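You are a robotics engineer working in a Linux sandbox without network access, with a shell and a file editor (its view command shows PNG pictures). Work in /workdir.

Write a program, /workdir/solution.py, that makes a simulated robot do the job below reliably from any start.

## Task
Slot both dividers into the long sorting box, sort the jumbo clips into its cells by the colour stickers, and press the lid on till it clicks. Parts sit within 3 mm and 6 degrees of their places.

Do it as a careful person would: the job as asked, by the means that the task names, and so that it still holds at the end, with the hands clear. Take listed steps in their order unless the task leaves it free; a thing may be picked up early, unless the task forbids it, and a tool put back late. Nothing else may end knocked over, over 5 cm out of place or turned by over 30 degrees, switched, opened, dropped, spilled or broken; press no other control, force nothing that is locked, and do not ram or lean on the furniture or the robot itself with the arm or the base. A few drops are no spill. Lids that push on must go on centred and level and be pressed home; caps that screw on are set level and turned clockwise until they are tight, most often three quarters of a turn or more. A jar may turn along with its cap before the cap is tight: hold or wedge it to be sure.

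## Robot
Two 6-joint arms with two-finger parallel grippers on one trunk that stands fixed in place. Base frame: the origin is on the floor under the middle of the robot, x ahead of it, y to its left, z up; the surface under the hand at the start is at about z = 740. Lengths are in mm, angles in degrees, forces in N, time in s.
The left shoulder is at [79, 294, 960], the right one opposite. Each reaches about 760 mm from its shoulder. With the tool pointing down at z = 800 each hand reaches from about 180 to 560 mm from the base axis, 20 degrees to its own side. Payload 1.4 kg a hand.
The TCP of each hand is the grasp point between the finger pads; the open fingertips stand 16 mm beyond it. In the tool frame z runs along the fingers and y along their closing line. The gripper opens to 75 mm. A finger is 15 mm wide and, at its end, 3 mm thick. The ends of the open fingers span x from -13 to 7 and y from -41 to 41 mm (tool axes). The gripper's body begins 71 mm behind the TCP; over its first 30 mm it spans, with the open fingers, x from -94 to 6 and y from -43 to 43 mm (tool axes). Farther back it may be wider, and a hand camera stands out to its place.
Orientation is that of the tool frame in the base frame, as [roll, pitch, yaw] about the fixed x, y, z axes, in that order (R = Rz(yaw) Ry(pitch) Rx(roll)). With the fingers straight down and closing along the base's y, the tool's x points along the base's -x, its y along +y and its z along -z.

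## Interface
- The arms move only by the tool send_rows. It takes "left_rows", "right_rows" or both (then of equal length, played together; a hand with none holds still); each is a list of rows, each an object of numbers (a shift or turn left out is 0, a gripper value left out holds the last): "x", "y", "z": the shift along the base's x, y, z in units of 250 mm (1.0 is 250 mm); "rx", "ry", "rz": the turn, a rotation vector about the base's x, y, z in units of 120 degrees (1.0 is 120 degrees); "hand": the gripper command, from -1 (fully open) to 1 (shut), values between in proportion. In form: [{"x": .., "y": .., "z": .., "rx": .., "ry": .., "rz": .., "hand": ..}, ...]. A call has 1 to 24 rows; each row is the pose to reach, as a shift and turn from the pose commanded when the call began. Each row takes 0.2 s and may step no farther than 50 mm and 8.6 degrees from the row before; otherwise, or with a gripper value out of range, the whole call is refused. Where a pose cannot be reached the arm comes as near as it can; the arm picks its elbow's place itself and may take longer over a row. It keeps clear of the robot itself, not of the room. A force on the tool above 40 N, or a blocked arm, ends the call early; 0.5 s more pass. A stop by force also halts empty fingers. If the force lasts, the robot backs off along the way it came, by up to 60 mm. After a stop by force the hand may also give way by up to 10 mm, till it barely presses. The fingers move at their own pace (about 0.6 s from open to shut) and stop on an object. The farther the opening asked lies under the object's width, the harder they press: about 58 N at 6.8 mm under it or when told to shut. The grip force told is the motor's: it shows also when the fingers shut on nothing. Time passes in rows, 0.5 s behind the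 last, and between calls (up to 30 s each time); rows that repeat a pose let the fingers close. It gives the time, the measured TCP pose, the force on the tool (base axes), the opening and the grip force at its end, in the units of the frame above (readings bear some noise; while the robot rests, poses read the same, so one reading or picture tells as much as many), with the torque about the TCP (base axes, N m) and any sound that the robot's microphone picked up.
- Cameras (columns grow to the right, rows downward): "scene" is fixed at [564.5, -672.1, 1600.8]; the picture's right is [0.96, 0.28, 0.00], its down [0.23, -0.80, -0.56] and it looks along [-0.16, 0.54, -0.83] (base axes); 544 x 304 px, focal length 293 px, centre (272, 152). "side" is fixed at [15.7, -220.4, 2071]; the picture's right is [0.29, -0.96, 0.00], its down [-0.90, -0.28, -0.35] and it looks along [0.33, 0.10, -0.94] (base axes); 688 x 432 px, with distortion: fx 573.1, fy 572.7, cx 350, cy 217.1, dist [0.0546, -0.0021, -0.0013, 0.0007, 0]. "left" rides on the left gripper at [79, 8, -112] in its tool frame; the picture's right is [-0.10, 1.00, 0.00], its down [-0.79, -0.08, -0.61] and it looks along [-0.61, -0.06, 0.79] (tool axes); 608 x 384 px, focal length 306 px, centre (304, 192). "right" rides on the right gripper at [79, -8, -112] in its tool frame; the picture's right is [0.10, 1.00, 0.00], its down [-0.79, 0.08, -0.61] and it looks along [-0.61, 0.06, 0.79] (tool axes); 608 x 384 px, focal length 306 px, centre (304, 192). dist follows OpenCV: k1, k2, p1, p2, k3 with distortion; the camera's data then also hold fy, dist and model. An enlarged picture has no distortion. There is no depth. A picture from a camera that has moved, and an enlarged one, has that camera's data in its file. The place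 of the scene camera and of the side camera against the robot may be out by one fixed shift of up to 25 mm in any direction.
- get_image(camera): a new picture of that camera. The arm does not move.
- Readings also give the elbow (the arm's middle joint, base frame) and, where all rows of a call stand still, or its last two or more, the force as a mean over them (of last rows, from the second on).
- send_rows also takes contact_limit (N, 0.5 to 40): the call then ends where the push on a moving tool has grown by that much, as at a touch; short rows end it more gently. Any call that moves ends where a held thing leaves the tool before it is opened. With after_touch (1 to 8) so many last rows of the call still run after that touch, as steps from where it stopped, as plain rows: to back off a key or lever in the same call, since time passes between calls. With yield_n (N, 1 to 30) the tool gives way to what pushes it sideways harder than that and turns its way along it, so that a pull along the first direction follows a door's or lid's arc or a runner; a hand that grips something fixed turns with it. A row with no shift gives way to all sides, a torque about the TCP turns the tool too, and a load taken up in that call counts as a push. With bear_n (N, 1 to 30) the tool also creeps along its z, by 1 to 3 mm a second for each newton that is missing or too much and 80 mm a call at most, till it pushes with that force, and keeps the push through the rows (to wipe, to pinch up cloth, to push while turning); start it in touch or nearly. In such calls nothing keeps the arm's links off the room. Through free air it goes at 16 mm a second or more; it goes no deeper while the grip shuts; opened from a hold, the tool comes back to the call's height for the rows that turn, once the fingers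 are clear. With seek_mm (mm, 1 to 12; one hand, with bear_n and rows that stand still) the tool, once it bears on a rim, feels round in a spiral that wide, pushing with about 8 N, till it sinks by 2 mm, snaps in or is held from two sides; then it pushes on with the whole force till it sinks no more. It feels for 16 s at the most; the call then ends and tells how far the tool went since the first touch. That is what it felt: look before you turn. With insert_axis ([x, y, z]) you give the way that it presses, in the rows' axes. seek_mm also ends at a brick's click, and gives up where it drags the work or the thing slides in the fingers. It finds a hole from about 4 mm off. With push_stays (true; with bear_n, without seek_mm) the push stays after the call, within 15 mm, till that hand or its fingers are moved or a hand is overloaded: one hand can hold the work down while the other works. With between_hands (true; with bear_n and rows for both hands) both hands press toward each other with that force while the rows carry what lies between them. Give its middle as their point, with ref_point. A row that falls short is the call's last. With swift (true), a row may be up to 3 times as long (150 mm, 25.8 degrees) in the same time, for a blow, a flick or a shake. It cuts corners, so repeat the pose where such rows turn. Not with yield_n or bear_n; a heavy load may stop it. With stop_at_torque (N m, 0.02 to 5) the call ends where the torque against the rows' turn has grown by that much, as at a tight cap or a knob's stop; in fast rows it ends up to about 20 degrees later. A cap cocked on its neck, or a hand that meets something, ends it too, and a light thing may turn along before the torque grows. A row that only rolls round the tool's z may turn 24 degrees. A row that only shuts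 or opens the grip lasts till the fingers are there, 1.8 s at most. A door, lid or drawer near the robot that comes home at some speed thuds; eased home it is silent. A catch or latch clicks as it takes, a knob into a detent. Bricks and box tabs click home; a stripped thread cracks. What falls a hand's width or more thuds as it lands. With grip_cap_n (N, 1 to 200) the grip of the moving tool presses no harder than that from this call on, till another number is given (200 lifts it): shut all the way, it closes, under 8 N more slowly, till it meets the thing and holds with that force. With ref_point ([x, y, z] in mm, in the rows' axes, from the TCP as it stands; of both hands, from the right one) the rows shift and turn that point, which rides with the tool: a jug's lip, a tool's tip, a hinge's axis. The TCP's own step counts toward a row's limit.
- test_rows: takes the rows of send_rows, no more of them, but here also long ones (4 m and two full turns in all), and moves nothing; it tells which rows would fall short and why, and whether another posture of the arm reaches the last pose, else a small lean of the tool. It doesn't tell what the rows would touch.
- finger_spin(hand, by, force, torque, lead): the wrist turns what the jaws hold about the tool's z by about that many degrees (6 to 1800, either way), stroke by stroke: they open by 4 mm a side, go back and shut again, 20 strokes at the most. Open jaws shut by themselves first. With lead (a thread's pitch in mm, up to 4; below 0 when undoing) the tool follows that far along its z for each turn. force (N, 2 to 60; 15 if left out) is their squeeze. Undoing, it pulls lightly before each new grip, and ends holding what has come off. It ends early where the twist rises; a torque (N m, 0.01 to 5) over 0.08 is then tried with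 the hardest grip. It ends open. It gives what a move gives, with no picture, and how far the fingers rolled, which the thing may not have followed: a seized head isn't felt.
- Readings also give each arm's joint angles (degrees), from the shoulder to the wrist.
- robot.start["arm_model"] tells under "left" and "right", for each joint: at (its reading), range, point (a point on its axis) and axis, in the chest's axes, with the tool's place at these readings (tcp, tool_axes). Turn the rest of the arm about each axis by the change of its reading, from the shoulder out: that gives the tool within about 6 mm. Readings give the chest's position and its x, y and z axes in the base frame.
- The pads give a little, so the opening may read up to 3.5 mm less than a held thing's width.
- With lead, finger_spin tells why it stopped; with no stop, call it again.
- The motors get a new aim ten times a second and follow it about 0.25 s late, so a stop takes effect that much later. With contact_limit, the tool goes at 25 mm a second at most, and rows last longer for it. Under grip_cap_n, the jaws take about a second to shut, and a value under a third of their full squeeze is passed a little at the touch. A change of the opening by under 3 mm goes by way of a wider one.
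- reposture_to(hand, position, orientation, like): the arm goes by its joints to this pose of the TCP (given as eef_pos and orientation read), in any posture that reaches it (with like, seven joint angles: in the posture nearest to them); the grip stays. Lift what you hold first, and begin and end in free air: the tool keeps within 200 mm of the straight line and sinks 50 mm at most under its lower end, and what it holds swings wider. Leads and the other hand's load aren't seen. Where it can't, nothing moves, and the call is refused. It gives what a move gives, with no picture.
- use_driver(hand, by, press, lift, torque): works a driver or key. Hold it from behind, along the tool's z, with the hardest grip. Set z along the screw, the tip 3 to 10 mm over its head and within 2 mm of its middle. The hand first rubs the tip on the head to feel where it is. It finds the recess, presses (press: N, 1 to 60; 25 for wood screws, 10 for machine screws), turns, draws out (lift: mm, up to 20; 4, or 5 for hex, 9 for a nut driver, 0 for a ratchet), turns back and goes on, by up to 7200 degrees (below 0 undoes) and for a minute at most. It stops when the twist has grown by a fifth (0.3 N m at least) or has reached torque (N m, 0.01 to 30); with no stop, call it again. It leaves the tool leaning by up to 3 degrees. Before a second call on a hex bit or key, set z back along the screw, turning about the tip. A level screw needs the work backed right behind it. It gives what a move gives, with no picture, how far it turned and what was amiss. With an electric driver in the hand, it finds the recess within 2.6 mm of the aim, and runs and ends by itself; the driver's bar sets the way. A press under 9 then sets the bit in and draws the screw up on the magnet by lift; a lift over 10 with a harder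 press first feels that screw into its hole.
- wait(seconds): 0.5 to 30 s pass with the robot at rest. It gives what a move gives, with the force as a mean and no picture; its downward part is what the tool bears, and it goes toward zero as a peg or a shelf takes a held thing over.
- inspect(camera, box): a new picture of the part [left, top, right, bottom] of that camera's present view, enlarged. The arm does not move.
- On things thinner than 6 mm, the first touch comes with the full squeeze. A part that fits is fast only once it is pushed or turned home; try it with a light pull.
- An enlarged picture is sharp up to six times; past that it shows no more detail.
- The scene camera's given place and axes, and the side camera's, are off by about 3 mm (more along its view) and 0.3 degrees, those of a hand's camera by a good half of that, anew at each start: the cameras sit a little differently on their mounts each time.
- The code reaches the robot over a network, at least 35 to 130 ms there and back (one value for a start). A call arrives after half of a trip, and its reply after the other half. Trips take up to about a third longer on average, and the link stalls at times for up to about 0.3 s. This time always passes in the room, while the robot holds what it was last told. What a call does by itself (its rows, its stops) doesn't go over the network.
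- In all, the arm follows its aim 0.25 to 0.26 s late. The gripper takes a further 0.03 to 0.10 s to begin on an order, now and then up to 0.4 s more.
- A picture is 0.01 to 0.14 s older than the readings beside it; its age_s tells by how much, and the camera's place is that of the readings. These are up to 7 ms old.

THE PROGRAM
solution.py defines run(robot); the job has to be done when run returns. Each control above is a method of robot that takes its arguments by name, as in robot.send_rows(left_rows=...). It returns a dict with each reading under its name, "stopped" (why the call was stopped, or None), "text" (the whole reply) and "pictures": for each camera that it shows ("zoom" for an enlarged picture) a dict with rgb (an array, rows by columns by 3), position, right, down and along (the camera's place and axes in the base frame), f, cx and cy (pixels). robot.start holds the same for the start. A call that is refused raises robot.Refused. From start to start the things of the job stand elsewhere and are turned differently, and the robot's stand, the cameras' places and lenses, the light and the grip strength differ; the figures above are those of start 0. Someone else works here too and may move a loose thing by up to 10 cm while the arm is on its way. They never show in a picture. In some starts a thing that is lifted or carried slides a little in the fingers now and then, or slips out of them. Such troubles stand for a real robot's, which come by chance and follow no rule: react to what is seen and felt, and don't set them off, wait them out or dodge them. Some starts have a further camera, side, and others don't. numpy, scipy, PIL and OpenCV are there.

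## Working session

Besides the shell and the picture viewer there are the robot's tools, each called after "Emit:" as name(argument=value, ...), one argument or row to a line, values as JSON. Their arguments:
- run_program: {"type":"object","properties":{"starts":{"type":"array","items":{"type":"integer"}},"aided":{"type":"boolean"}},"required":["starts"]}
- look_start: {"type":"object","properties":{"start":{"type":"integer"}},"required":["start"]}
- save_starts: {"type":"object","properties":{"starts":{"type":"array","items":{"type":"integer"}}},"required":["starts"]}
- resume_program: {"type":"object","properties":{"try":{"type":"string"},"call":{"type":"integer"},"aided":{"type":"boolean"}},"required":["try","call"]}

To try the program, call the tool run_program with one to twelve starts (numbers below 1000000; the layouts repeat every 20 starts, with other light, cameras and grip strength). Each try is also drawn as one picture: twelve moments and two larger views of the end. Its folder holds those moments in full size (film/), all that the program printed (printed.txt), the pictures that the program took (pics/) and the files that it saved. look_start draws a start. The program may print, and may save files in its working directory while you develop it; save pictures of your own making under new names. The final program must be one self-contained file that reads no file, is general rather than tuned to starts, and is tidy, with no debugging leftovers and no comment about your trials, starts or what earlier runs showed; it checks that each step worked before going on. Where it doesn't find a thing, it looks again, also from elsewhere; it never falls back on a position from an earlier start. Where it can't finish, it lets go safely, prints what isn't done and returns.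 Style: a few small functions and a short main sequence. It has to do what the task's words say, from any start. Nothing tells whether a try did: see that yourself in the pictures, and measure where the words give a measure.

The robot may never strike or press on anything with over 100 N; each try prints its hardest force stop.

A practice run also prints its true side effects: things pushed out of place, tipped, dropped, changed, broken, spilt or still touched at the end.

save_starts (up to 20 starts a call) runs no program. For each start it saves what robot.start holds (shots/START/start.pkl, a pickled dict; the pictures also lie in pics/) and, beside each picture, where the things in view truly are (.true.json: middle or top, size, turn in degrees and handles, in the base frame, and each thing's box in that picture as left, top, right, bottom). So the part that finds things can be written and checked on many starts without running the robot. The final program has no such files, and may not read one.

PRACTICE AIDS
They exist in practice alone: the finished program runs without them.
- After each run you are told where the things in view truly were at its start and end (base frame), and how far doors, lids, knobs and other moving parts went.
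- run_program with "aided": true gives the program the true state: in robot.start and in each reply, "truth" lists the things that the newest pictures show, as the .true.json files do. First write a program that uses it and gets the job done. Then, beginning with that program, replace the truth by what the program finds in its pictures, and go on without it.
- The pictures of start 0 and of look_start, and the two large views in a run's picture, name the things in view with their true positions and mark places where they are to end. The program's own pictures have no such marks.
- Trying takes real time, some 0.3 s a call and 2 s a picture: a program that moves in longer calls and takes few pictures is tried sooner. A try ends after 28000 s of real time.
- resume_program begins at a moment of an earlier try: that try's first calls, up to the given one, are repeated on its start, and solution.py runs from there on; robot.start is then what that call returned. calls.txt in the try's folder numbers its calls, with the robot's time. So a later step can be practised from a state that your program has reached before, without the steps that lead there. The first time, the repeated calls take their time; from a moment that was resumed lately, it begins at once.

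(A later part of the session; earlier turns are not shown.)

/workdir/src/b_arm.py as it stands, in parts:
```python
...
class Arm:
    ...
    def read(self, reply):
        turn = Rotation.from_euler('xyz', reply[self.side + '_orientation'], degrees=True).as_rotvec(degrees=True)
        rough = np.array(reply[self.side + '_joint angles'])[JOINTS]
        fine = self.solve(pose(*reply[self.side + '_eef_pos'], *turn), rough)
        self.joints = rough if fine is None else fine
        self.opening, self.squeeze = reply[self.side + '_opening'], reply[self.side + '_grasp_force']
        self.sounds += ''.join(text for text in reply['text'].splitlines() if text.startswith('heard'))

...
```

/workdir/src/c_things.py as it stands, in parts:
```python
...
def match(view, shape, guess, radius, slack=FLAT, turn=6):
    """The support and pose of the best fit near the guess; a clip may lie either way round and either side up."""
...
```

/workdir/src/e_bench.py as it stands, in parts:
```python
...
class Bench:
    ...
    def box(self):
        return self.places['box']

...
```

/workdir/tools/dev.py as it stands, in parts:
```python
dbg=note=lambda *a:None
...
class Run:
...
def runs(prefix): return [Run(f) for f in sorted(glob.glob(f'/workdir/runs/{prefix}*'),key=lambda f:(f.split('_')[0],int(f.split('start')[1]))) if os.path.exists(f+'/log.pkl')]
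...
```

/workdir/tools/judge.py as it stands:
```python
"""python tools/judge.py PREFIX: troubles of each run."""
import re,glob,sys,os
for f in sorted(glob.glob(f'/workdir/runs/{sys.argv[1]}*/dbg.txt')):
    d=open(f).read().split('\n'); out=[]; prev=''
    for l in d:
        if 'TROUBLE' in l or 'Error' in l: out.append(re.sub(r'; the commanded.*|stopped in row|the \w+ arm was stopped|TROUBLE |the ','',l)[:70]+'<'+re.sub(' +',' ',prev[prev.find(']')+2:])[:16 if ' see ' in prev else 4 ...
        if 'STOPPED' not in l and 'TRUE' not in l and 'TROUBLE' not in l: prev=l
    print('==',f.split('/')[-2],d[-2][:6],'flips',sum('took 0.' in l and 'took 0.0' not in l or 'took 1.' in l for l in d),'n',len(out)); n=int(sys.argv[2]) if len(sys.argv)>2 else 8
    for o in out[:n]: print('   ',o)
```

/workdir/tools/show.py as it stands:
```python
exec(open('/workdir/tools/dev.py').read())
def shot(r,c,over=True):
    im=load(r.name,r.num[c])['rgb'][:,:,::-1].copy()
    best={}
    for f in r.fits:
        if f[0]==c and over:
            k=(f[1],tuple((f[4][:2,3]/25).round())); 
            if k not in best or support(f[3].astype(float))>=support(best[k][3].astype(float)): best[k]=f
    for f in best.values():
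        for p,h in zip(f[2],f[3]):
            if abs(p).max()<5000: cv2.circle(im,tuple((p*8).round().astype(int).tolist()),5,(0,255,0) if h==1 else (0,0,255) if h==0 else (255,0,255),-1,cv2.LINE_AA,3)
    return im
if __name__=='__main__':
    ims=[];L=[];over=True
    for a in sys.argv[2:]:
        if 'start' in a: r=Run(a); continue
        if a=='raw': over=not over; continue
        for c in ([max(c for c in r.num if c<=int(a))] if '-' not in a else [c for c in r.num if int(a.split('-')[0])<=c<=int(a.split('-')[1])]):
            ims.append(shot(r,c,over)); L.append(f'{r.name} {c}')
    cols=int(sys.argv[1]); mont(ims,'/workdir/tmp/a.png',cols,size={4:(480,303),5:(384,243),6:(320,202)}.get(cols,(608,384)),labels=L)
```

Emit:
run_program(
  starts=[142,143,146,155,156,141,151,154],
  aided=true,
)

```text
start 142: the program ran to its end; ended at 766 s after 587 calls; force stops 0; side effects: none; picture: runs/019_start142/film.png
truly, at the start (base frame, mm): long sorting box middle [273.0, -147.0, 750.0], turned 52.0 degrees; box divider middle [315.0, -279.0, 755.0], turned -85.0 degrees; box divider middle [319.0, -329.0, 755.0], turned -85.0 degrees; jumbo clip middle [204.0, 121.0, 751.0], turned -96.0 degrees; jumbo clip middle [203.0, 37.0, 751.0], turned 74.0 degrees; jumbo clip middle [251.0, 118.0, 751.0], turned -88.0 degrees; jumbo clip middle [249.0, 34.0, 751.0], turned 105.0 degrees; jumbo clip middle [293.0, 114.0, 751.0], turned -80.0 degrees; jumbo clip middle [291.0, 31.0, 751.0], turned 75.0 degrees; jumbo clip middle [339.0, 111.0, 751.0], turned 89.0 degrees; jumbo clip middle [339.0, 31.0, 751.0], turned -101.0 degrees; jumbo clip middle [386.0, 110.0, 751.0], turned -101.0 degrees; jumbo clip middle [381.0, 26.0, 751.0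], turned -101.0 degrees; long box lid middle [273.0, -483.0, 744.0], turned 86.0 degrees; ribbed sorting mat middle [294.0, 73.0, 745.0], turned -92.0 degrees; sorting chart middle [573.0, -120.0, 873.0], turned -89.0 degrees
truly, at the end (base frame, mm): long sorting box middle [277.0, -149.0, 750.0], turned 52.0 degrees; box divider middle [295.0, -125.0, 751.0], turned -128.0 degrees; box divider middle [258.0, -173.0, 751.0], turned 52.0 degrees; jumbo clip middle [319.0, -111.0, 744.0], turned -131.0 degrees; jumbo clip middle [223.0, 39.0, 751.0], turned 73.0 degrees; jumbo clip middle [271.0, -145.0, 744.0], turned -127.0 degrees; jumbo clip middle [282.0, -157.0, 743.0], turned 44.0 degrees; jumbo clip middle [302.0, -95.0, 744.0], turned -127.0 degrees; jumbo clip middle [322.0, -111.0, 743.0], turned 53.0 degrees; jumbo clip middle [286.0, -158.0, 744.0], turned 63.0 degrees; jumbo clip middle [267.0, -144.0, 743.0], turned -124.0 degrees; jumbo clip middle [252.0, -202.0, 743.0], turned -113.0 degrees; jumbo clip middle [302.0, -94.0, 743.0], turned -133.0 degrees; long box lid middle [273.0, -483.0, 744.0], turned 86.0 degrees; slotted block middle [317.0, -304.0, 747.0], turned -85.0 degrees; inner lead USB-A plug middle [570.0, -682.0, 754.0], turned 90.0 degrees
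Not done: clips, lid (not every clip could be found and picked up).

start 143: the program ran to its end; ended at 818 s after 662 calls; force stops 0; side effects: none; picture: runs/019_start143/film.png
truly, at the start (base frame, mm): long sorting box middle [284.0, -70.0, 750.0], turned 33.0 degrees; box divider middle [254.0, -196.0, 755.0], turned -89.0 degrees; box divider middle [255.0, -246.0, 755.0], turned -89.0 degrees; jumbo clip middle [202.0, 201.0, 751.0], turned -94.0 degrees; jumbo clip middle [204.0, 117.0, 751.0], turned 76.0 degrees; jumbo clip middle [248.0, 199.0, 751.0], turned -86.0 degrees; jumbo clip middle [249.0, 115.0, 751.0], turned 107.0 degrees; jumbo clip middle [291.0, 197.0, 751.0], turned -78.0 degrees; jumbo clip middle [291.0, 114.0, 751.0], turned 77.0 degrees; jumbo clip middle [336.0, 196.0, 751.0], turned 92.0 degrees; jumbo clip middle [339.0, 115.0, 751.0], turned -99.0 degrees; jumbo clip middle [384.0, 197.0, 751.0], turned -99.0 degrees; jumbo clip middle [382.0, 112.0, 751.0], turned -99.0 degrees; long box lid middle [373.0, -367.0, 744.0], turned -108.0 degrees; ribbed sorting mat middle [293.0, 156.0, 745.0], turned -90.0 degrees; slotted block middle [254.0, -220.0, 747.0], turned -89.0 degrees
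truly, at the end (base frame, mm): long sorting box middle [284.0, -69.0, 750.0], turned 33.0 degrees; box divider middle [309.0, -52.0, 751.0], turned 33.0 degrees; box divider middle [260.0, -85.0, 751.0], turned 33.0 degrees; jumbo clip middle [345.0, -50.0, 743.0], turned -148.0 degrees; jumbo clip middle [238.0, -112.0, 744.0], turned 31.0 degrees; jumbo clip middle [276.0, -52.0, 743.0], turned -147.0 degrees; jumbo clip middle [291.0, -78.0, 743.0], turned 44.0 degrees; jumbo clip middle [325.0, -20.0, 743.0], turned 33.0 degrees; jumbo clip middle [336.0, -43.0, 743.0], turned 33.0 degrees; jumbo clip middle [294.0, -77.0, 744.0], turned 33.0 degrees; jumbo clip middle [283.0, -61.0, 743.0], turned -146.0 degrees; jumbo clip middle [243.0, -108.0, 743.0], turned 35.0 degrees; jumbo clip middle [329.0, -31.0, 743.0], turned 32.0 degrees; long box lid middle [285.0, -68.0, 759.0], turned -147.0 degrees; slotted block middle [254.0, -220.0, 747.0], turned -89.0 degrees; ribbed sorting mat middle [316.0, 157.0, 745.0], turned -91.0 degrees
The dividers are in, the clips are sorted and the lid has clicked on.

start 146: the program ran to its end; ended at 455 s after 338 calls; force stops 0; side effects: jumbo box is still touched; picture: runs/019_start146/film.png
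truly, at the start (base frame, mm): long sorting box middle [516.0, -179.0, 750.0], turned -137.0 degrees; box divider middle [437.0, -327.0, 755.0], turned -113.0 degrees; box divider middle [418.0, -373.0, 755.0], turned -113.0 degrees; jumbo clip middle [416.0, 101.0, 751.0], turned -99.0 degrees; jumbo clip middle [411.0, 17.0, 751.0], turned 71.0 degrees; jumbo clip middle [463.0, 95.0, 751.0], turned -90.0 degrees; jumbo clip middle [456.0, 11.0, 751.0], turned 102.0 degrees; jumbo clip middle [505.0, 89.0, 751.0], turned -83.0 degrees; jumbo clip middle [498.0, 7.0, 751.0], turned 72.0 degrees; jumbo clip middle [550.0, 85.0, 751.0], turned 87.0 degrees; jumbo clip middle [546.0, 4.0, 751.0], turned -104.0 degrees; jumbo clip middle [597.0, 82.0, 751.0], turned -103.0 degrees; jumbo clip middle [589.0, -3.0, 751.0], turned -104.0 degrees; long box lid middle [577.0, -385.0, 744.0], turned -83.0 degrees; slotted block middle [428.0, -350.0, 747.0], turned -113.0 degrees; ribbed sorting mat middle [503.0, 49.0, 745.0], turned -95.0 degrees
truly, at the end (base frame, mm): long sorting box middle [226.0, -474.0, 920.0], turned 150.0 degrees; box divider middle [202.0, -461.0, 931.0], turned 150.0 degrees; box divider middle [251.0, -488.0, 910.0], turned 150.0 degrees; jumbo clip middle [442.0, 43.0, 751.0], turned -96.0 degrees; jumbo clip middle [278.0, -496.0, 890.0], turned -30.0 degrees; jumbo clip middle [489.0, 40.0, 751.0], turned -88.0 degrees; jumbo clip middle [230.0, -469.0, 911.0], turned -30.0 degrees; jumbo clip middle [531.0, 35.0, 751.0], turned -81.0 degrees; jumbo clip middle [528.0, -47.0, 751.0], turned 75.0 degrees; jumbo clip middle [576.0, 33.0, 751.0], turned 89.0 degrees; jumbo clip middle [576.0, -48.0, 751.0], turned -102.0 degrees; jumbo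 clip middle [624.0, 31.0, 751.0], turned -101.0 degrees; jumbo clip middle [619.0, -53.0, 751.0], turned -101.0 degrees; long box lid middle [577.0, -385.0, 744.0], turned -83.0 degrees; slotted block middle [427.0, -351.0, 747.0], turned -113.0 degrees
Not done: clips, lid (the box is nowhere to be seen).

start 155: the program ran to its end; ended at 727 s after 530 calls; force stops 0; side effects: none; picture: runs/019_start155/film.png
truly, at the start (base frame, mm): long sorting box middle [518.0, -157.0, 750.0], turned 2.0 degrees; box divider middle [419.0, -344.0, 755.0], turned -84.0 degrees; box divider middle [424.0, -394.0, 755.0], turned -84.0 degrees; jumbo clip middle [407.0, 73.0, 751.0], turned -90.0 degrees; jumbo clip middle [414.0, -11.0, 751.0], turned 80.0 degrees; jumbo clip middle [453.0, 74.0, 751.0], turned -82.0 degrees; jumbo clip middle [460.0, -10.0, 751.0], turned 111.0 degrees; jumbo clip middle [496.0, 75.0, 751.0], turned -74.0 degrees; jumbo clip middle [502.0, -8.0, 751.0], turned 81.0 degrees; jumbo clip middle [541.0, 77.0, 751.0], turned 96.0 degrees; jumbo clip middle [550.0, -3.0, 751.0], turned -95.0 degrees; jumbo clip middle [588.0, 81.0, 751.0], turned -95.0 degrees; jumbo clip middle [593.0, -3.0, 751.0], turned -95.0 degrees; long box lid middle [543.0, -464.0, 744.0], turned -68.0 degrees; ribbed sorting mat middle [500.0, 34.0, 745.0], turned -86.0 degrees; slotted block middle [421.0, -369.0, 747.0], turned -84.0 degrees
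truly, at the end (base frame, mm): long sorting box middle [515.0, -156.0, 750.0], turned 1.0 degrees; box divider middle [545.0, -155.0, 751.0], turned 1.0 degrees; box divider middle [485.0, -156.0, 751.0], turned 1.0 degrees; jumbo clip middle [574.0, -170.0, 743.0], turned -170.0 degrees; jumbo clip middle [455.0, -169.0, 743.0], turned 1.0 degrees; jumbo clip middle [515.0, -143.0, 743.0], turned -179.0 degrees; jumbo clip middle [514.0, -166.0, 743.0], turned 5.0 degrees; jumbo clip middle [573.0, -142.0, 743.0], turned 176.0 degrees; jumbo clip middle [573.0, -166.0, 744.0], turned -3.0 degrees; jumbo clip middle [512.0, -162.0, 744.0], turned 1.0 degrees; jumbo clip middle [514.0, -143.0, 744.0], turned -178.0 degrees; jumbo clip middle [623.0, 80.0, 741.0], turned -89.0 degrees; jumbo clip middle [575.0, -142.0, 744.0], turned -179.0 degrees; long box lid middle [543.0, -464.0, 744.0], turned -68.0 degrees; slotted block middle [421.0, -367.0, 747.0], turned -84.0 degrees
Not done: clips, lid (a clip lies out of reach).

start 156: the program ran to its end; ended at 642 s after 512 calls; force stops 0; side effects: none; picture: runs/019_start156/film.png
truly, at the start (base frame, mm): long sorting box middle [468.0, -142.0, 750.0], turned -104.0 degrees; box divider middle [491.0, -308.0, 755.0], turned -83.0 degrees; box divider middle [497.0, -358.0, 755.0], turned -83.0 degrees; jumbo clip middle [359.0, 120.0, 751.0], turned -79.0 degrees; jumbo clip middle [383.0, 39.0, 751.0], turned 92.0 degrees; jumbo clip middle [404.0, 131.0, 751.0], turned -70.0 degrees; jumbo clip middle [427.0, 49.0, 751.0], turned 122.0 degrees; jumbo clip middle [446.0, 139.0, 751.0], turned -63.0 degrees; jumbo clip middle [468.0, 60.0, 751.0], turned 92.0 degrees;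 jumbo clip middle [490.0, 151.0, 751.0], turned 107.0 degrees; jumbo clip middle [514.0, 74.0, 751.0], turned -84.0 degrees; jumbo clip middle [535.0, 164.0, 751.0], turned -83.0 degrees; jumbo clip middle [556.0, 82.0, 751.0], turned -83.0 degrees; long box lid middle [468.0, -456.0, 744.0], turned -2.0 degrees; ribbed sorting mat middle [458.0, 101.0, 745.0], turned -75.0 degrees; slotted block middle [494.0, -333.0, 747.0], turned -83.0 degrees
truly, at the end (base frame, mm): long sorting box middle [459.0, -140.0, 750.0], turned -103.0 degrees; box divider middle [452.0, -169.0, 751.0], turned -104.0 degrees; box divider middle [466.0, -111.0, 751.0], turned -103.0 degrees; jumbo clip middle [435.0, -195.0, 743.0], turned -99.0 degrees; jumbo clip middle [461.0, -81.0, 747.0], turned 77.0 degrees; jumbo clip middle [471.0, -144.0, 743.0], turned -107.0 degrees; jumbo clip middle [447.0, -139.0, 743.0], turned 79.0 degrees; jumbo clip middle [454.0, -202.0, 743.0], turned -100.0 degrees; jumbo clip middle [437.0, -196.0, 744.0], turned 81.0 degrees; jumbo clip middle [449.0, -136.0, 744.0], turned 68.0 degrees; jumbo clip middle [470.0, -143.0, 744.0], turned -104.0 degrees; jumbo clip middle [455.0, -76.0, 743.0], turned -103.0 degrees; jumbo clip middle [457.0, -201.0, 744.0], turned -94.0 degrees; long box lid middle [459.0, -140.0, 758.0], turned 77.0 degrees; slotted block middle [494.0, -332.0, 747.0], turned -83.0 degrees
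The dividers are in, the clips are sorted and the lid has clicked on.

start 141: the program ran to its end; ended at 136 s after 127 calls; force stops 0; side effects: none; picture: runs/019_start141/film.png
truly, at the start (base frame, mm): long sorting box middle [510.0, -255.0, 750.0], turned 34.0 degrees; box divider middle [379.0, -335.0, 755.0], turned -94.0 degrees; box divider middle [375.0, -385.0, 755.0], turned -94.0 degrees; jumbo clip middle [392.0, 37.0, 751.0], turned -87.0 degrees; jumbo clip middle [405.0, -46.0, 751.0], turned 84.0 degrees; jumbo clip middle [439.0, 42.0, 751.0], turned -78.0 degrees; jumbo clip middle [451.0, -42.0, 751.0], turned 114.0 degrees; jumbo clip middle [481.0, 45.0, 751.0], turned -71.0 degrees; jumbo clip middle [492.0, -37.0, 751.0], turned 84.0 degrees; jumbo clip middle [526.0, 50.0, 751.0], turned 99.0 degrees; jumbo clip middle [540.0, -30.0, 751.0], turned -92.0 degrees; jumbo clip middle [573.0, 57.0, 751.0], turned -91.0 degrees; jumbo clip middle [583.0, -27.0, 751.0], turned -91.0 degrees; long box lid middle [469.0, -531.0, 744.0], turned -121.0 degrees; slotted block middle [377.0, -360.0, 747.0], turned -94.0 degrees; ribbed sorting mat middle [488.0, 5.0, 745.0], turned -83.0 degrees
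truly, at the end (base frame, mm): long sorting box middle [510.0, -255.0, 750.0], turned 34.0 degrees; box divider middle [379.0, -335.0, 755.0], turned -94.0 degrees; box divider middle [485.0, -272.0, 751.0], turned -146.0 degrees; jumbo clip middle [392.0, 37.0, 751.0], turned -87.0 degrees; jumbo clip middle [405.0, -46.0, 751.0], turned 84.0 degrees; jumbo clip middle [439.0, 42.0, 751.0], turned -78.0 degrees; jumbo clip middle [451.0, -42.0, 751.0], turned 114.0 degrees; jumbo clip middle [481.0, 45.0, 751.0], turned -71.0 degrees; jumbo clip middle [492.0, -37.0, 751.0], turned 84.0 degrees; jumbo clip middle [526.0, 50.0, 751.0], turned 99.0 degrees; jumbo clip middle [540.0, -30.0, 751.0], turned -92.0 degrees; jumbo clip middle [573.0, 57.0, 751.0], turned -91.0 degrees; jumbo clip middle [583.0, -27.0, 751.0], turned -91.0 degrees; long box lid middle [469.0, -531.0, 744.0], turned -121.0 degrees; slotted block middle [377.0, -360.0, 747.0], turned -94.0 degrees
Not done: first divider, second divider, clips, lid (the divider does not sit in its slot).

start 151: the program ran to its end; ended at 984 s after 671 calls; force stops 0; side effects: none; picture: runs/019_start151/film.png
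truly, at the start (base frame, mm): long sorting box middle [449.0, -132.0, 750.0], turned 109.0 degrees; box divider middle [360.0, -302.0, 755.0], turned -84.0 degrees; box divider middle [365.0, -351.0, 755.0], turned -84.0 degrees; jumbo clip middle [373.0, 154.0, 751.0], turned -94.0 degrees; jumbo clip middle [376.0, 69.0, 751.0], turned 77.0 degrees; jumbo clip middle [420.0, 153.0, 751.0], turned -85.0 degrees; jumbo clip middle [421.0, 68.0, 751.0], turned 107.0 degrees; jumbo clip middle [462.0, 150.0, 751.0], turned -78.0 degrees; jumbo clip middle [463.0, 68.0, 751.0], turned 77.0 degrees; jumbo clip middle [508.0, 150.0, 751.0], turned 92.0 degrees; jumbo clip middle [511.0, 69.0, 751.0], turned -99.0 degrees; jumbo clip middle [555.0, 151.0, 751.0], turned -98.0 degrees; jumbo clip middle [554.0, 67.0, 751.0], turned -98.0 degrees; long box lid middle [457.0, -361.0, 744.0], turned 83.0 degrees; ribbed sorting mat middle [464.0, 110.0, 745.0], turned -90.0 degrees; slotted block middle [362.0, -326.0, 747.0], turned -84.0 degrees
truly, at the end (base frame, mm): long sorting box middle [437.0, -135.0, 750.0], turned 114.0 degrees; box divider middle [425.0, -108.0, 751.0], turned -66.0 degrees; box divider middle [449.0, -162.0, 751.0], turned 113.0 degrees; jumbo clip middle [428.0, -75.0, 744.0], turned -75.0 degrees; jumbo clip middle [476.0, -182.0, 743.0], turned -62.0 degrees; jumbo clip middle [426.0, -141.0, 743.0], turned -60.0 degrees; jumbo clip middle [450.0, -131.0, 743.0], turned 112.0 degrees; jumbo clip middle [404.0, -84.0, 743.0], turned -66.0 degrees; jumbo clip middle [425.0, -74.0, 743.0], turned 125.0 degrees; jumbo clip middle [444.0, -129.0, 744.0], turned 115.0 degrees; jumbo clip middle [423.0, -138.0, 744.0], turned 118.0 degrees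; jumbo clip middle [557.0, 152.0, 751.0], turned -98.0 degrees; jumbo clip middle [397.0, -87.0, 744.0], turned -66.0 degrees; long box lid middle [457.0, -361.0, 744.0], turned 83.0 degrees; slotted block middle [362.0, -325.0, 747.0], turned -84.0 degrees
Not done: clips, lid (not every clip could be found and picked up).

start 154: the program ran to its end; ended at 719 s after 531 calls; force stops 0; side effects: none; picture: runs/019_start154/film.png
truly, at the start (base frame, mm): long sorting box middle [457.0, -159.0, 750.0], turned -86.0 degrees; box divider middle [375.0, -241.0, 755.0], turned -80.0 degrees; box divider middle [384.0, -290.0, 755.0], turned -80.0 degrees; jumbo clip middle [316.0, 121.0, 751.0], turned -73.0 degrees; jumbo clip middle [348.0, 43.0, 751.0], turned 97.0 degrees; jumbo clip middle [361.0, 136.0, 751.0], turned -65.0 degrees; jumbo clip middle [391.0, 57.0, 751.0], turned 128.0 degrees; jumbo clip middle [401.0, 149.0, 751.0], turned -57.0 degrees; jumbo clip middle [431.0, 71.0, 751.0], turned 98.0 degrees; jumbo clip middle [444.0, 164.0, 751.0], turned 113.0 degrees; jumbo clip middle [475.0, 90.0, 751.0], turned -78.0 degrees; jumbo clip middle [488.0, 182.0, 751.0], turned -78.0 degrees; jumbo clip middle [517.0, 102.0, 751.0], turned -78.0 degrees; long box lid middle [514.0, -436.0, 744.0], turned 105.0 degrees; ribbed sorting mat middle [417.0, 111.0, 745.0], turned -69.0 degrees; slotted block middle [379.0, -265.0, 747.0], turned -80.0 degrees
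truly, at the end (base frame, mm): long sorting box middle [445.0, -158.0, 750.0], turned -87.0 degrees; box divider middle [447.0, -188.0, 751.0], turned -87.0 degrees; box divider middle [443.0, -129.0, 751.0], turned 93.0 degrees; jumbo clip middle [436.0, -218.0, 743.0], turned -88.0 degrees; jumbo clip middle [429.0, -98.0, 743.0], turned 92.0 degrees; jumbo clip middle [461.0, -157.0, 743.0], turned -84.0 degrees; jumbo clip middle [432.0, -160.0, 743.0], turned 106.0 degrees; jumbo clip middle [460.0, -217.0, 743.0], turned -94.0 degrees; jumbo clip middle [436.0, -219.0, 744.0], turned 94.0 degrees; jumbo clip middle [433.0, -160.0, 744.0], turned 90.0 degrees; jumbo clip middle [459.0, -158.0, 744.0], turned -99.0 degrees; jumbo clip middle [432.0, -100.0, 744.0], turned -81.0 degrees; jumbo clip middle [461.0, -217.0, 744.0], turned -87.0 degrees; long box lid middle [445.0, -158.0, 758.0], turned -87.0 degrees; slotted block middle [379.0, -265.0, 747.0], turned -80.0 degrees; ribbed sorting mat middle [417.0, 111.0, 745.0], turned -69.0 degrees
The dividers are in, the clips are sorted and the lid has clicked on.
```

```bash
cd /workdir; python tools/judge.py 019 7; tail -22 runs/019_start141/dbg.txt | grep -v "miss\|see box" | cut -c1-130; grep -h "residual" runs/019*/dbg.txt | sort -k3 -n | tail -3
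```

```text
== 019_start141 [119]  flips 0 n 2
    [102] seat_divider divider does not sit in its slot<miss [-0.28 -0.77 16.21]
    [112] seat_divider divider does not sit in its slot<miss [ 0.48 0.12 13.44]
== 019_start142 [581]  flips 2 n 9
    [159] a clip lies out of reach<hint 0.93 1 [238.88 36.68]
    [233] a clip lies out of reach<perched 0.46 18.34
    [401] right arm cannot reach [215.  39. 783.]<CLIP 0 0 right [ 7.96 -13.98] [212.65 38.7 7
    [420] drop_clip box is not where it was<see box 0.36 [-0
    [478] right hand has no hold<took 0.30 16.50
    [505] a clip lies out of reach<hint 0.97 0 [213.02 41.36]
    [529] a clip lies out of reach<hint 0.97 0 [212.69 41.57]
== 019_start143 [658]  flips 2 n 9
    [146] a clip lies out of reach<see clip 0.31 [-
    [224] a clip lies out of reach<perched 0.42 19.16
    [485] set_lid lid does not go over rim<LID 0.81 [-0.07 -0.43 0.2 -0.07 0.48 0.5 ]
    [506] set_lid lid does not go over rim<LID 0.86 [ 0.17 0.58 -0.38 0.17 0.95 0.62]
    [533] set_lid lid does not go over rim<LID 0.89 [-0.32 0.07 0.07 -0.32 -0.22 -0.75]
    [552] set_lid lid does not go over rim<LID 0.86 [-0.79 0.37 0.16 -0.79 0.14 -0.23]
    [577] set_lid lid does not go over rim<LID 0.85 [-0.53 0.24 -0.78 -0.53 0.56 -1.7 ]
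== 019_start146 [333]  flips 0 n 10
    [97] seat_divider divider does not sit in its slot<miss [-1.32 0.26 16.05]
    [219] box is not where it was<see box 0.29 [ 1
    [223] clip is not where it was<see clip 0.50 [2
    [227] clip is not where it was<see clip 0.51 [-
    [231] clip is not where it was<see clip 0.57 [3
    [235] clip is not where it was<see clip 0.50 [-
    [239] clip is not where it was<see clip 0.62 [-
== 019_start151 [665]  flips 0 n 12
    [407] clip is not where it was<see clip 0.56 [-
    [446] clip is not where it was<see clip 0.56 [-
    [482] clip is not where it was<see clip 0.44 [1
    [488] clip is not where it was<see clip 0.55 [-
    [526] clip is not where it was<see clip 0.44 [1
    [532] clip is not where it was<see clip 0.55 [-
    [571] clip is not where it was<see clip 0.44 [-
== 019_start154 [527]  flips 1 n 0
== 019_start155 [525]  flips 3 n 4
    [415] left hand has no hold<took 0.10 40.20
    [462] left hand has no hold<took 0.00 14.60
    [519] draw_mat a clip lies out of reach<find mat 0.79 [495.88 29.35 740.77 -0.61 0.1
    [522] draw_mat a clip lies out of reach<find mat 0.78 [496.18 28.5 741.75 -0.72 0.02
== 019_start156 [508]  flips 1 n 0
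[89] see divider 0.93 [-0.03 -0.01  0.06  0.03  0.01  0.  ] 770.94
[89] FEET [-0.25  0.16 11.33 -0.34  0.16 11.24]
[94] SEATED 0.46 1.11 [-0.   -0.61  0.95 -0.41  0.   -0.07]
[102] TROUBLE seat_divider the divider does not sit in its slot
[106] SEATED 0.45 1.06 [-0.   -0.6   0.88 -0.45  0.   -0.07]
[112] TROUBLE seat_divider the divider does not sit in its slot
[116] SEATED 0.47 0.88 [ 0.03 -0.07  0.78 -0.25 -0.08  0.09]
[36] residual 3.60
[47] residual 5.08
[50] residual 5.58
```

```bash
cd /workdir && grep -h "SEATED" runs/01[5-9]*/dbg.txt | awk '{printf "%s/%s ", $3,$4}'; echo; grep -n SEATED runs/019_start146/dbg.txt; awk -F'[][]' '$2>=205 && $2<=219' runs/019_start146/dbg.txt | cut -c1-120; rm -f tmp/a.png; python tools/show.py 3 019_start141 94 raw 116 019_start146 89 210 214 219
```

```text
0.49/0.39 0.75/0.15 0.98/0.89 0.99/0.49 0.95/-0.37 0.69/0.42 1.00/0.32 0.81/-0.26 0.52/0.12 0.93/0.78 1.00/0.06 0.80/0.58 0.99/0.45 0.89/0.13 0.97/0.63 0.69/1.53 0.79/0.05 0.91/0.85 0.96/-0.75 0.98/0.71 0.99/-0.17 0.85/-0.14 1.00/-0.02 0.98/-0.33 0.86/0.34 1.00/1.08 0.71/1.30 0.78/-1.07 0.72/0.68 0.91/-0.15 0.91/0.61 0.64/0.56 0.97/0.85 0.46/1.11 0.45/1.06 0.47/0.88 0.84/-0.82 0.85/0.99 0.73/0.89 0.78/0.07 0.36/7.36 0.53/1.21 0.93/-0.60 0.82/-0.36 0.69/1.01 0.81/-0.97 1.00/0.41 0.92/0.31 1.00/1.13 0.78/-0.72 0.84/-0.18 
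44:[87] SEATED 0.36 7.36 [ 0.01 -0.53  7.33  0.08 -0.03 -0.12]
54:[101] SEATED 0.53 1.21 [ 0.01 -0.7   1.07  0.33 -0.06 -0.19]
81:[135] SEATED 0.93 -0.60 [ 0.06 -0.06 -0.81 -0.51 -0.53 -0.1 ]
[206] see box 0.77 [ 0.67  2.38  0.74 -0.52 -0.17 -0.45] 742.04
[207] see clip 0.94 [-3.64 -0.35 -0.76 -3.5   2.32  0.39] 794.96
[208] see box 0.78 [-0.2   0.2   0.67 -0.49 -0.16  0.26] 741.97
[210] see box 0.91 [-0.9  -2.41 -0.13 -0.45 -0.06  0.4 ] 741.17
[210] miss [-0.73  2.84 12.01]
[212] see box 0.90 [-0.51 -0.78 -0.29 -0.45 -0.1   0.28] 741.01
[212] miss [-2.21  2.54 10.63]
[214] see box 0.92 [-2.42  0.38 -0.16 -0.44 -0.12 -0.13] 741.14
[214] miss [ 0.03  1.71 10.59]
[219] see box 0.29 [ 1.75  1.14 -1.87 -0.11  0.13  0.12] 739.43
[219] TROUBLE the box is not where it was
```

View /workdir/tmp/a.png

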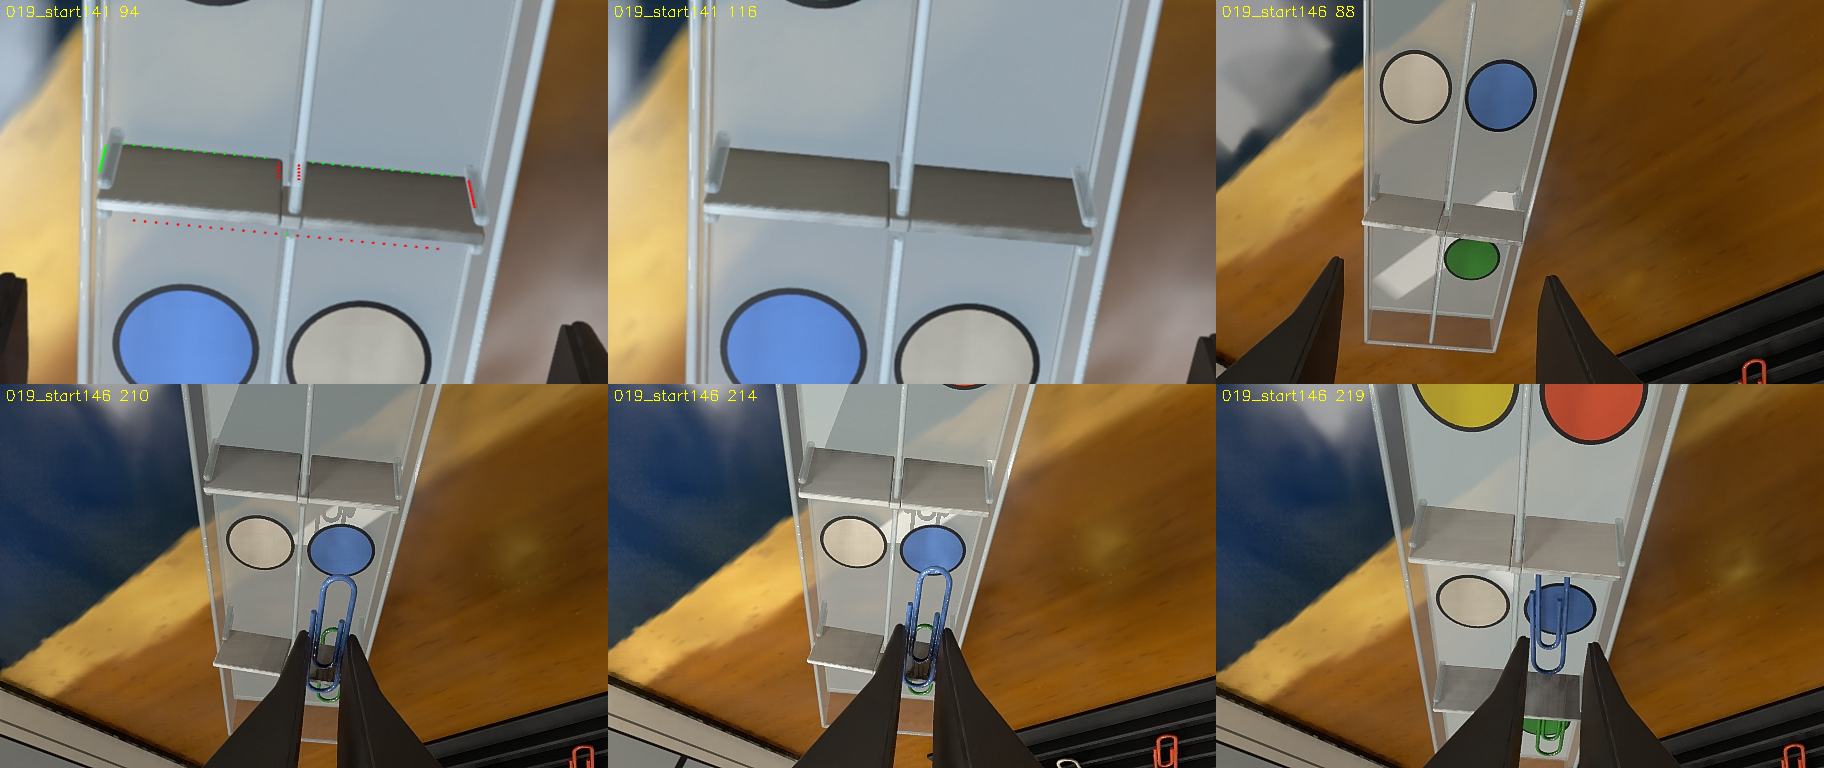

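```bash
cd /workdir && cat > tmp/q.py <<'E'
exec(open('/workdir/tools/dev.py').read())
r=Run('019_start146')
for c in range(205,220):
    n,k,p=r.log[c]
    t=[t for t in p.get('truth') or [] if 'sorting box' in t['name']]
    if n=='send_rows': print(c,len(k['right_rows']),np.array([k['right_rows'][-1][a] for a in 'xyz'])*250,k['right_rows'][-1].get('hand'),p['right_eef_pos'],p['right_opening'],p['right_grasp_force'],p['right_wrist_force'],t and (t[0]['centre'],t[0]['tilt']))
import re
for r in runs('019')+runs('018'):
    L=open(f'/workdir/runs/{r.name}/dbg.txt').read().split('\n'); out=[]
    for i,l in enumerate(L):
        if 'perched' in l and 'miss' in L[i-2]:
            c=int(re.match(r'\[(\d+)',L[i-2])[1]); s='left' if 'left_rows' in r.log[c+1][1] else 'right'; z=lambda c:r.log[c][2][s+'_eef_pos'][2]
            m=float(L[i-2].split()[-1].strip(']')) if L[i-2].split()[-1]!=']' else float(L[i-2].split()[-2])
            out.append('%.0f/%.1f/%.0f'%(m,m-z(c-1)+z(c+2),r.log[c+2][2][s+'_opening']))
    print(r.name[-3:],' '.join(out))
E
python tmp/q.py
```

```text
205 9 [  48.74 -184.03   -4.87] None [505.3, -167.7, 804.4] 10.0 16.9 [3.8, 1.8, -1.1] ([516.0, -178.0, 750.0], 0)
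209 7 [ -1.71   2.09 -35.22] None [511.0, -168.8, 786.7] 10.0 17.5 [0.8, -0.3, 3.0] ([516.0, -178.0, 750.0], 0)
211 7 [-2.22  1.61 -4.86] None [511.6, -166.9, 785.1] 10.0 16.7 [-3.9, -1.5, 5.1] ([516.0, -177.0, 750.0], 0)
213 7 [-1.81  0.64 -2.43] None [511.5, -166.4, 785.2] 10.0 16.6 [-1.6, -1.8, 4.1] ([518.0, -176.0, 750.0], 0)
215 4 [  0.     0.   -10.59] None [513.3, -165.1, 779.3] 9.9 16.6 [0.0, -1.3, 6.0] ([519.0, -175.0, 750.0], 0)
216 1 [0. 0. 0.] 0.6 [509.6, -166.8, 768.7] 14.8 0.2 [1.6, -0.6, 1.3] ([518.0, -176.0, 750.0], 0)
217 4 [ 7.43  0.53 48.82] None [502.8, -168.7, 793.3] 14.8 0.0 [-0.3, -0.9, -2.0] ([511.0, -178.0, 774.0], 1)
218 1 [0. 0. 0.] -0.33333333333333326 [504.9, -168.2, 797.4] 16.1 0.1 [-1.3, -0.5, -1.9] ([513.0, -177.0, 779.0], 0)
141 
142 5/-0.3/14 7/0.1/15 5/-0.8/14 6/-1.2/15 6/-0.3/15 7/0.0/15 6/-0.7/15 7/-0.7/15 9/-0.5/15
143 8/-0.7/15 7/-1.3/16 7/-1.1/15 6/-1.2/15 6/0.8/15 7/-2.9/15 7/-0.8/15 6/-0.6/15 6/-0.3/16 6/-1.2/15
146 3/-1.9/15
151 6/-2.3/15 8/-3.4/15 7/-2.2/15 5/-0.9/15 7/-0.3/15 9/-0.7/15 8/-0.3/15 5/-1.6/15 2/1.0/16
154 6/-2.0/15 5/-1.9/15 9/0.8/15 4/-0.5/15 7/-0.9/15 5/-1.8/15 6/-0.7/15 6/-2.9/15 5/-1.5/15 7/-2.6/15
155 5/-0.8/15 7/-1.4/15 4/1.9/15 4/-1.0/15 7/0.8/15 6/-1.5/16 8/-1.2/15 6/-2.1/15 8/-3.1/15
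156 7/-1.3/15 6/-2.0/15 7/-0.7/15 7/-0.1/15 5/-0.5/15 4/-0.4/15 6/-1.2/15 7/-1.3/15 6/0.2/15 7/-0.3/15
120 5/-3.1/15 6/-2.5/14 7/-1.1/15 7/-1.0/15 6/-4.0/14 7/0.0/15 8/0.9/15 4/-1.6/16 10/-1.1/15 5/3.8/15
122 5/-0.8/15 6/1.6/15 7/-1.5/15 6/-1.3/15 7/-1.9/15 6/-0.3/15 10/-0.0/15
123 5/1.0/15 8/-1.9/14 6/0.4/15 7/-2.5/15 6/-1.8/15 7/-2.4/15 8/-1.1/15 8/-1.2/15
124 6/-1.5/14 5/-1.3/15 8/-2.5/15 6/1.0/15 6/-2.2/15 4/-0.9/15 7/-0.6/15 5/-0.3/15 8/-2.5/14 6/-3.9/15
126 7/-0.7/15 5/0.1/14 4/1.6/15 7/-2.4/15 7/-1.8/15 5/-1.3/15 6/0.9/15 6/0.2/15 8/-1.1/15
135 2/2.0/15 6/-0.8/15 6/-4.4/15 8/-4.1/14 7/-0.6/15 6/-0.9/15 6/-1.8/15 7/-0.1/15 7/-1.2/16
136 6/-0.7/15 5/-0.1/15 8/-0.6/15 7/-1.7/15 10/0.2/15 6/-0.2/15 9/-1.4/15 6/-2.7/15 5/0.1/15
137 7/0.7/15 6/0.6/14 6/-0.4/15 8/-1.6/15 7/0.0/15 6/-1.8/15 6/-0.6/15 5/-0.1/15 6/-2.0/15 6/-0.3/15
```

```bash
cd /workdir && cat > tmp/q.py <<'E'
exec(open('/workdir/tools/dev.py').read())
r=Run('019_start146'); last=None
for c in list(range(70,110))+list(range(200,220)):
    n,k,p=r.log[c]
    t=[(t['centre'],t['tilt']) for t in p.get('truth') or [] if ('divider' in t['name'] and (c>150 or t['centre'][1]>-300)) or ('clip' in t['name'] and t['centre'][2]>755)]
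    if t!=last and n=='send_rows': print(c,p['right_eef_pos'],p['right_orientation'],p['right_opening'],t); last=t
E
python tmp/q.py; awk -F'[][]' '$2>=70 && $2<=101' runs/019_start146/dbg.txt | cut -c1-120; grep calibrated runs/019_start146/dbg.txt | cut -c1-130
```

```text
70 [534.0, -166.0, 788.6] [176.1, 10.8, -136.5] 46.8 [([537.0, -162.0, 774.0], 3)]
72 [533.9, -164.2, 789.1] [176.1, 10.9, -136.6] 46.8 [([537.0, -161.0, 775.0], 3)]
74 [530.4, -164.4, 786.1] [176.1, 10.4, -136.4] 46.8 [([533.0, -161.0, 772.0], 3)]
76 [533.9, -162.7, 790.6] [176.1, 11.0, -136.3] 46.8 [([537.0, -159.0, 777.0], 4)]
78 [532.7, -163.9, 788.3] [176.2, 10.7, -136.2] 46.8 [([536.0, -160.0, 774.0], 3)]
80 [533.6, -163.0, 780.7] [176.3, 11.0, -136.2] 46.8 [([537.0, -159.0, 767.0], 3)]
83 [532.0, -163.0, 777.3] [176.1, 10.5, -136.6] 53.6 [([537.0, -160.0, 764.0], 9)]
84 [531.5, -164.0, 802.7] [175.8, 10.1, -136.6] 53.6 [([536.0, -160.0, 764.0], 9)]
89 [533.9, -161.6, 790.5] [177.7, 9.4, -137.5] 24.0 [([538.0, -162.0, 764.0], 13)]
91 [538.1, -162.9, 790.1] [178.2, 9.9, -137.8] 24.0 [([538.0, -162.0, 764.0], 14)]
93 [537.1, -161.2, 790.5] [178.2, 9.5, -137.8] 24.0 [([537.0, -162.0, 764.0], 14)]
95 [536.9, -161.3, 789.0] [178.3, 9.6, -137.8] 24.0 [([537.0, -162.0, 763.0], 15)]
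96 [533.0, -162.2, 797.3] [177.8, 8.6, -137.8] 24.0 [([537.0, -162.0, 764.0], 15)]
200 [454.6, 8.9, 770.4] [178.3, 20.6, -78.5] 20.6 [([494.0, -199.0, 751.0], 0), ([536.0, -160.0, 764.0], 14)]
204 [455.9, 9.1, 802.1] [178.5, 20.5, -78.6] 10.0 [([494.0, -199.0, 751.0], 0), ([536.0, -160.0, 764.0], 14), ([456.0, 11.0, 787.0], 0)]
205 [505.3, -167.7, 804.4] [178.0, 20.0, -137.2] 10.0 [([494.0, -199.0, 751.0], 0), ([536.0, -160.0, 764.0], 14), ([505.0, -165.0, 792.0], 1)]
209 [511.0, -168.8, 786.7] [178.4, 19.9, -137.5] 10.0 [([494.0, -199.0, 751.0], 0), ([536.0, -160.0, 764.0], 13), ([512.0, -169.0, 775.0], 1)]
211 [511.6, -166.9, 785.1] [178.0, 20.7, -137.2] 10.0 [([494.0, -198.0, 751.0], 0), ([536.0, -159.0, 764.0], 12), ([512.0, -166.0, 774.0], 5)]
213 [511.5, -166.4, 785.2] [178.2, 20.5, -136.8] 10.0 [([496.0, -196.0, 751.0], 2), ([538.0, -157.0, 764.0], 12), ([512.0, -166.0, 774.0], 5)]
215 [513.3, -165.1, 779.3] [178.3, 20.8, -136.8] 9.9 [([497.0, -196.0, 751.0], 2), ([539.0, -157.0, 764.0], 12), ([514.0, -165.0, 768.0], 20)]
216 [509.6, -166.8, 768.7] [177.8, 19.6, -137.0] 14.8 [([497.0, -196.0, 751.0], 0), ([541.0, -155.0, 751.0], 0)]
217 [502.8, -168.7, 793.3] [177.2, 18.4, -137.2] 14.8 [([489.0, -198.0, 775.0], 3), ([533.0, -157.0, 774.0], 1), ([543.0, -126.0, 766.0], 179), ([507.0, -168.0, 767.0], 1)]
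218 [504.9, -168.2, 797.4] [177.3, 18.4, -137.2] 16.1 [([492.0, -198.0, 779.0], 3), ([535.0, -157.0, 779.0], 0), ([546.0, -125.0, 771.0], 180), ([509.0, -167.0, 771.0], 0)]
[71] see box 0.76 [-1.28 -0.38  0.98 -0.51 -0.5   0.12] 742.28
[71] miss [ 0.54  2.27 21.7   0.48  2.27 21.69]
[73] see box 0.75 [-0.08 -0.1   0.8  -0.49 -0.45 -0.06] 742.10
[73] miss [-0.58  0.95 22.37 -0.68  0.95 22.38]
[75] see box 0.80 [-0.18  0.06  1.01 -0.52 -0.47  0.03] 742.31
[75] miss [ 2.4  -1.33 19.1   2.44 -1.33 19.08]
[77] see box 0.79 [ 0.22 -0.2   0.91 -0.53 -0.47 -0.02] 742.21
[77] miss [-1.8  -0.05 23.8  -1.66 -0.05 23.79]
[79] see box 0.72 [ 0.01  0.4   0.86 -0.45 -0.51  0.02] 742.16
[79] miss [-0.02 -0.32 21.54  0.16 -0.33 21.5 ]
[81] see box 0.76 [-0.38 -0.66  0.82 -0.46 -0.49  0.18] 742.12
[82] see divider 0.82 [-0.6   0.04  0.    0.12 -1.91  0.06] 773.85
[82] FEET [ 0.94 -0.25 14.02  0.87 -0.25 14.  ]
[86] see box 0.93 [ 1.54 -1.2   0.89 -0.61 -0.24  0.13] 742.19
[87] SEATED 0.36 7.36 [ 0.01 -0.53  7.33  0.08 -0.03 -0.12]
[88] see box 0.91 [-0.1   0.14  0.96 -0.54 -0.2  -0.01] 742.26
[90] see box 0.87 [-0.07  3.54  1.41 -0.34 -0.42 -0.66] 742.71
[90] miss [ 0.63 -3.32 16.23]
[92] see box 0.90 [-0.8  -1.45  1.38 -0.35 -0.36  0.14] 742.68
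[92] miss [-0.99  2.11 15.91]
[94] see box 0.88 [ 0.07 -0.1   1.61 -0.29 -0.39 -0.01] 742.91
[94] miss [-1.32  0.26 16.05]
[97] TROUBLE seat_divider the divider does not sit in its slot
[100] see box 0.96 [-1.84  0.66  2.04 -0.51  0.14  0.  ] 743.34
[101] SEATED 0.53 1.21 [ 0.01 -0.7   1.07  0.33 -0.06 -0.19]
[36] calibrated right True [-0.    0.27 -0.99 -0.27  1.52  0.8 ] [ 522.6  -183.14  742.22   -0.09    0.04 -138.2 ] [ 76.14 145.52 
[50] calibrated left True [-0.   -0.77  1.6  -0.99 -1.51 -0.54] [ 510.39 -187.12  740.78    0.25   -0.56 -138.41] [ 94.12 141.19  
```

```bash
cd /workdir
cat > tmp/q.py <<'E'
exec(open('/workdir/tools/dev.py').read())
import re
for r in runs('014')+runs('015')+runs('018')+runs('019'):
    d=open(f'/workdir/runs/{r.name}/dbg.txt').read(); out=[]
    for m in re.finditer(r'\[(\d+)\] (FEET|SEATED) (.*)',d):
        c=int(m[1])
        if m[2]=='FEET': f=np.array(m[3].strip('[] ').split(),float); out.append('%.1f,%.1f z%.1f'%(f[0],f[3],max(f[2],f[5])))
        else: out.append('=%s'%[int(t['centre'][2]) for t in r.log[c][2]['truth'] if 'divider' in t['name']])
    print(r.name[-3:],' '.join(out))
E
python tmp/q.py
```

```text
rt7 
rt9 
t12 
t16 
100 0.6,0.4 z12.0 =[755, 751] =[755, 751] 0.2,-0.1 z12.0 =[751, 751]
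101 -0.0,-0.2 z12.0 =[751, 755] -0.0,0.0 z13.2 =[751, 751]
102 0.3,-0.1 z10.6 =[751, 755] -0.5,-0.6 z11.0 =[751, 751]
103 -0.4,-0.5 z12.3 =[755, 751] -0.4,-0.6 z11.2 =[751, 751]
104 0.2,0.0 z12.3 =[751, 755] 0.3,0.3 z11.3 =[751, 751]
105 0.2,0.4 z12.4 =[755, 751] 0.1,0.1 z12.1 =[751, 751]
106 -0.5,-0.4 z13.4 =[751, 755] -0.6,-0.6 z10.0 =[751, 751]
108 0.1,-0.0 z10.6 =[751, 755] 0.0,0.1 z11.6 =[751, 751]
120 -1.3,-1.3 z15.5 0.1,0.0 z12.6 =[755, 751] -0.3,-0.2 z11.5 =[751, 751]
122 -0.8,-0.8 z11.9 =[755, 751] 0.0,-0.0 z10.9 =[751, 751]
123 0.5,0.3 z12.5 =[755, 751] -0.4,-0.5 z11.4 =[751, 751]
124 -0.1,0.0 z11.4 =[755, 751] -0.2,-0.3 z12.4 =[751, 751]
126 -0.3,-0.6 z13.4 =[755, 751] -0.1,-0.2 z13.2 =[751, 751]
135 0.2,0.1 z12.6 =[755, 751] -1.2,-0.9 z13.3 =[751, 751]
136 -0.3,-0.1 z11.4 =[755, 751] -0.0,0.1 z11.8 =[751, 751]
137 -0.1,0.1 z12.0 =[751, 755] -0.4,-0.4 z11.7 =[751, 751]
141 -0.2,-0.3 z11.3 =[755, 751] =[755, 751] =[755, 751]
142 -0.3,-0.3 z11.3 =[755, 751] 1.0,1.2 z17.5 -0.4,-0.2 z11.0 =[751, 751]
143 -0.1,0.1 z12.2 =[755, 751] -0.4,-0.2 z11.3 =[751, 751]
146 0.9,0.9 z14.0 =[755, 764] =[755, 764] -0.5,-0.6 z11.4 =[751, 764]
151 0.8,0.8 z10.9 =[755, 751] 0.1,0.1 z10.4 =[751, 751]
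154 0.2,0.0 z12.9 =[755, 751] -0.1,-0.6 z11.6 =[751, 751]
155 0.6,0.2 z11.3 =[755, 751] -0.5,-0.4 z12.7 =[751, 751]
156 0.3,0.3 z13.5 =[755, 751] -0.1,-0.3 z11.2 =[751, 751]
```

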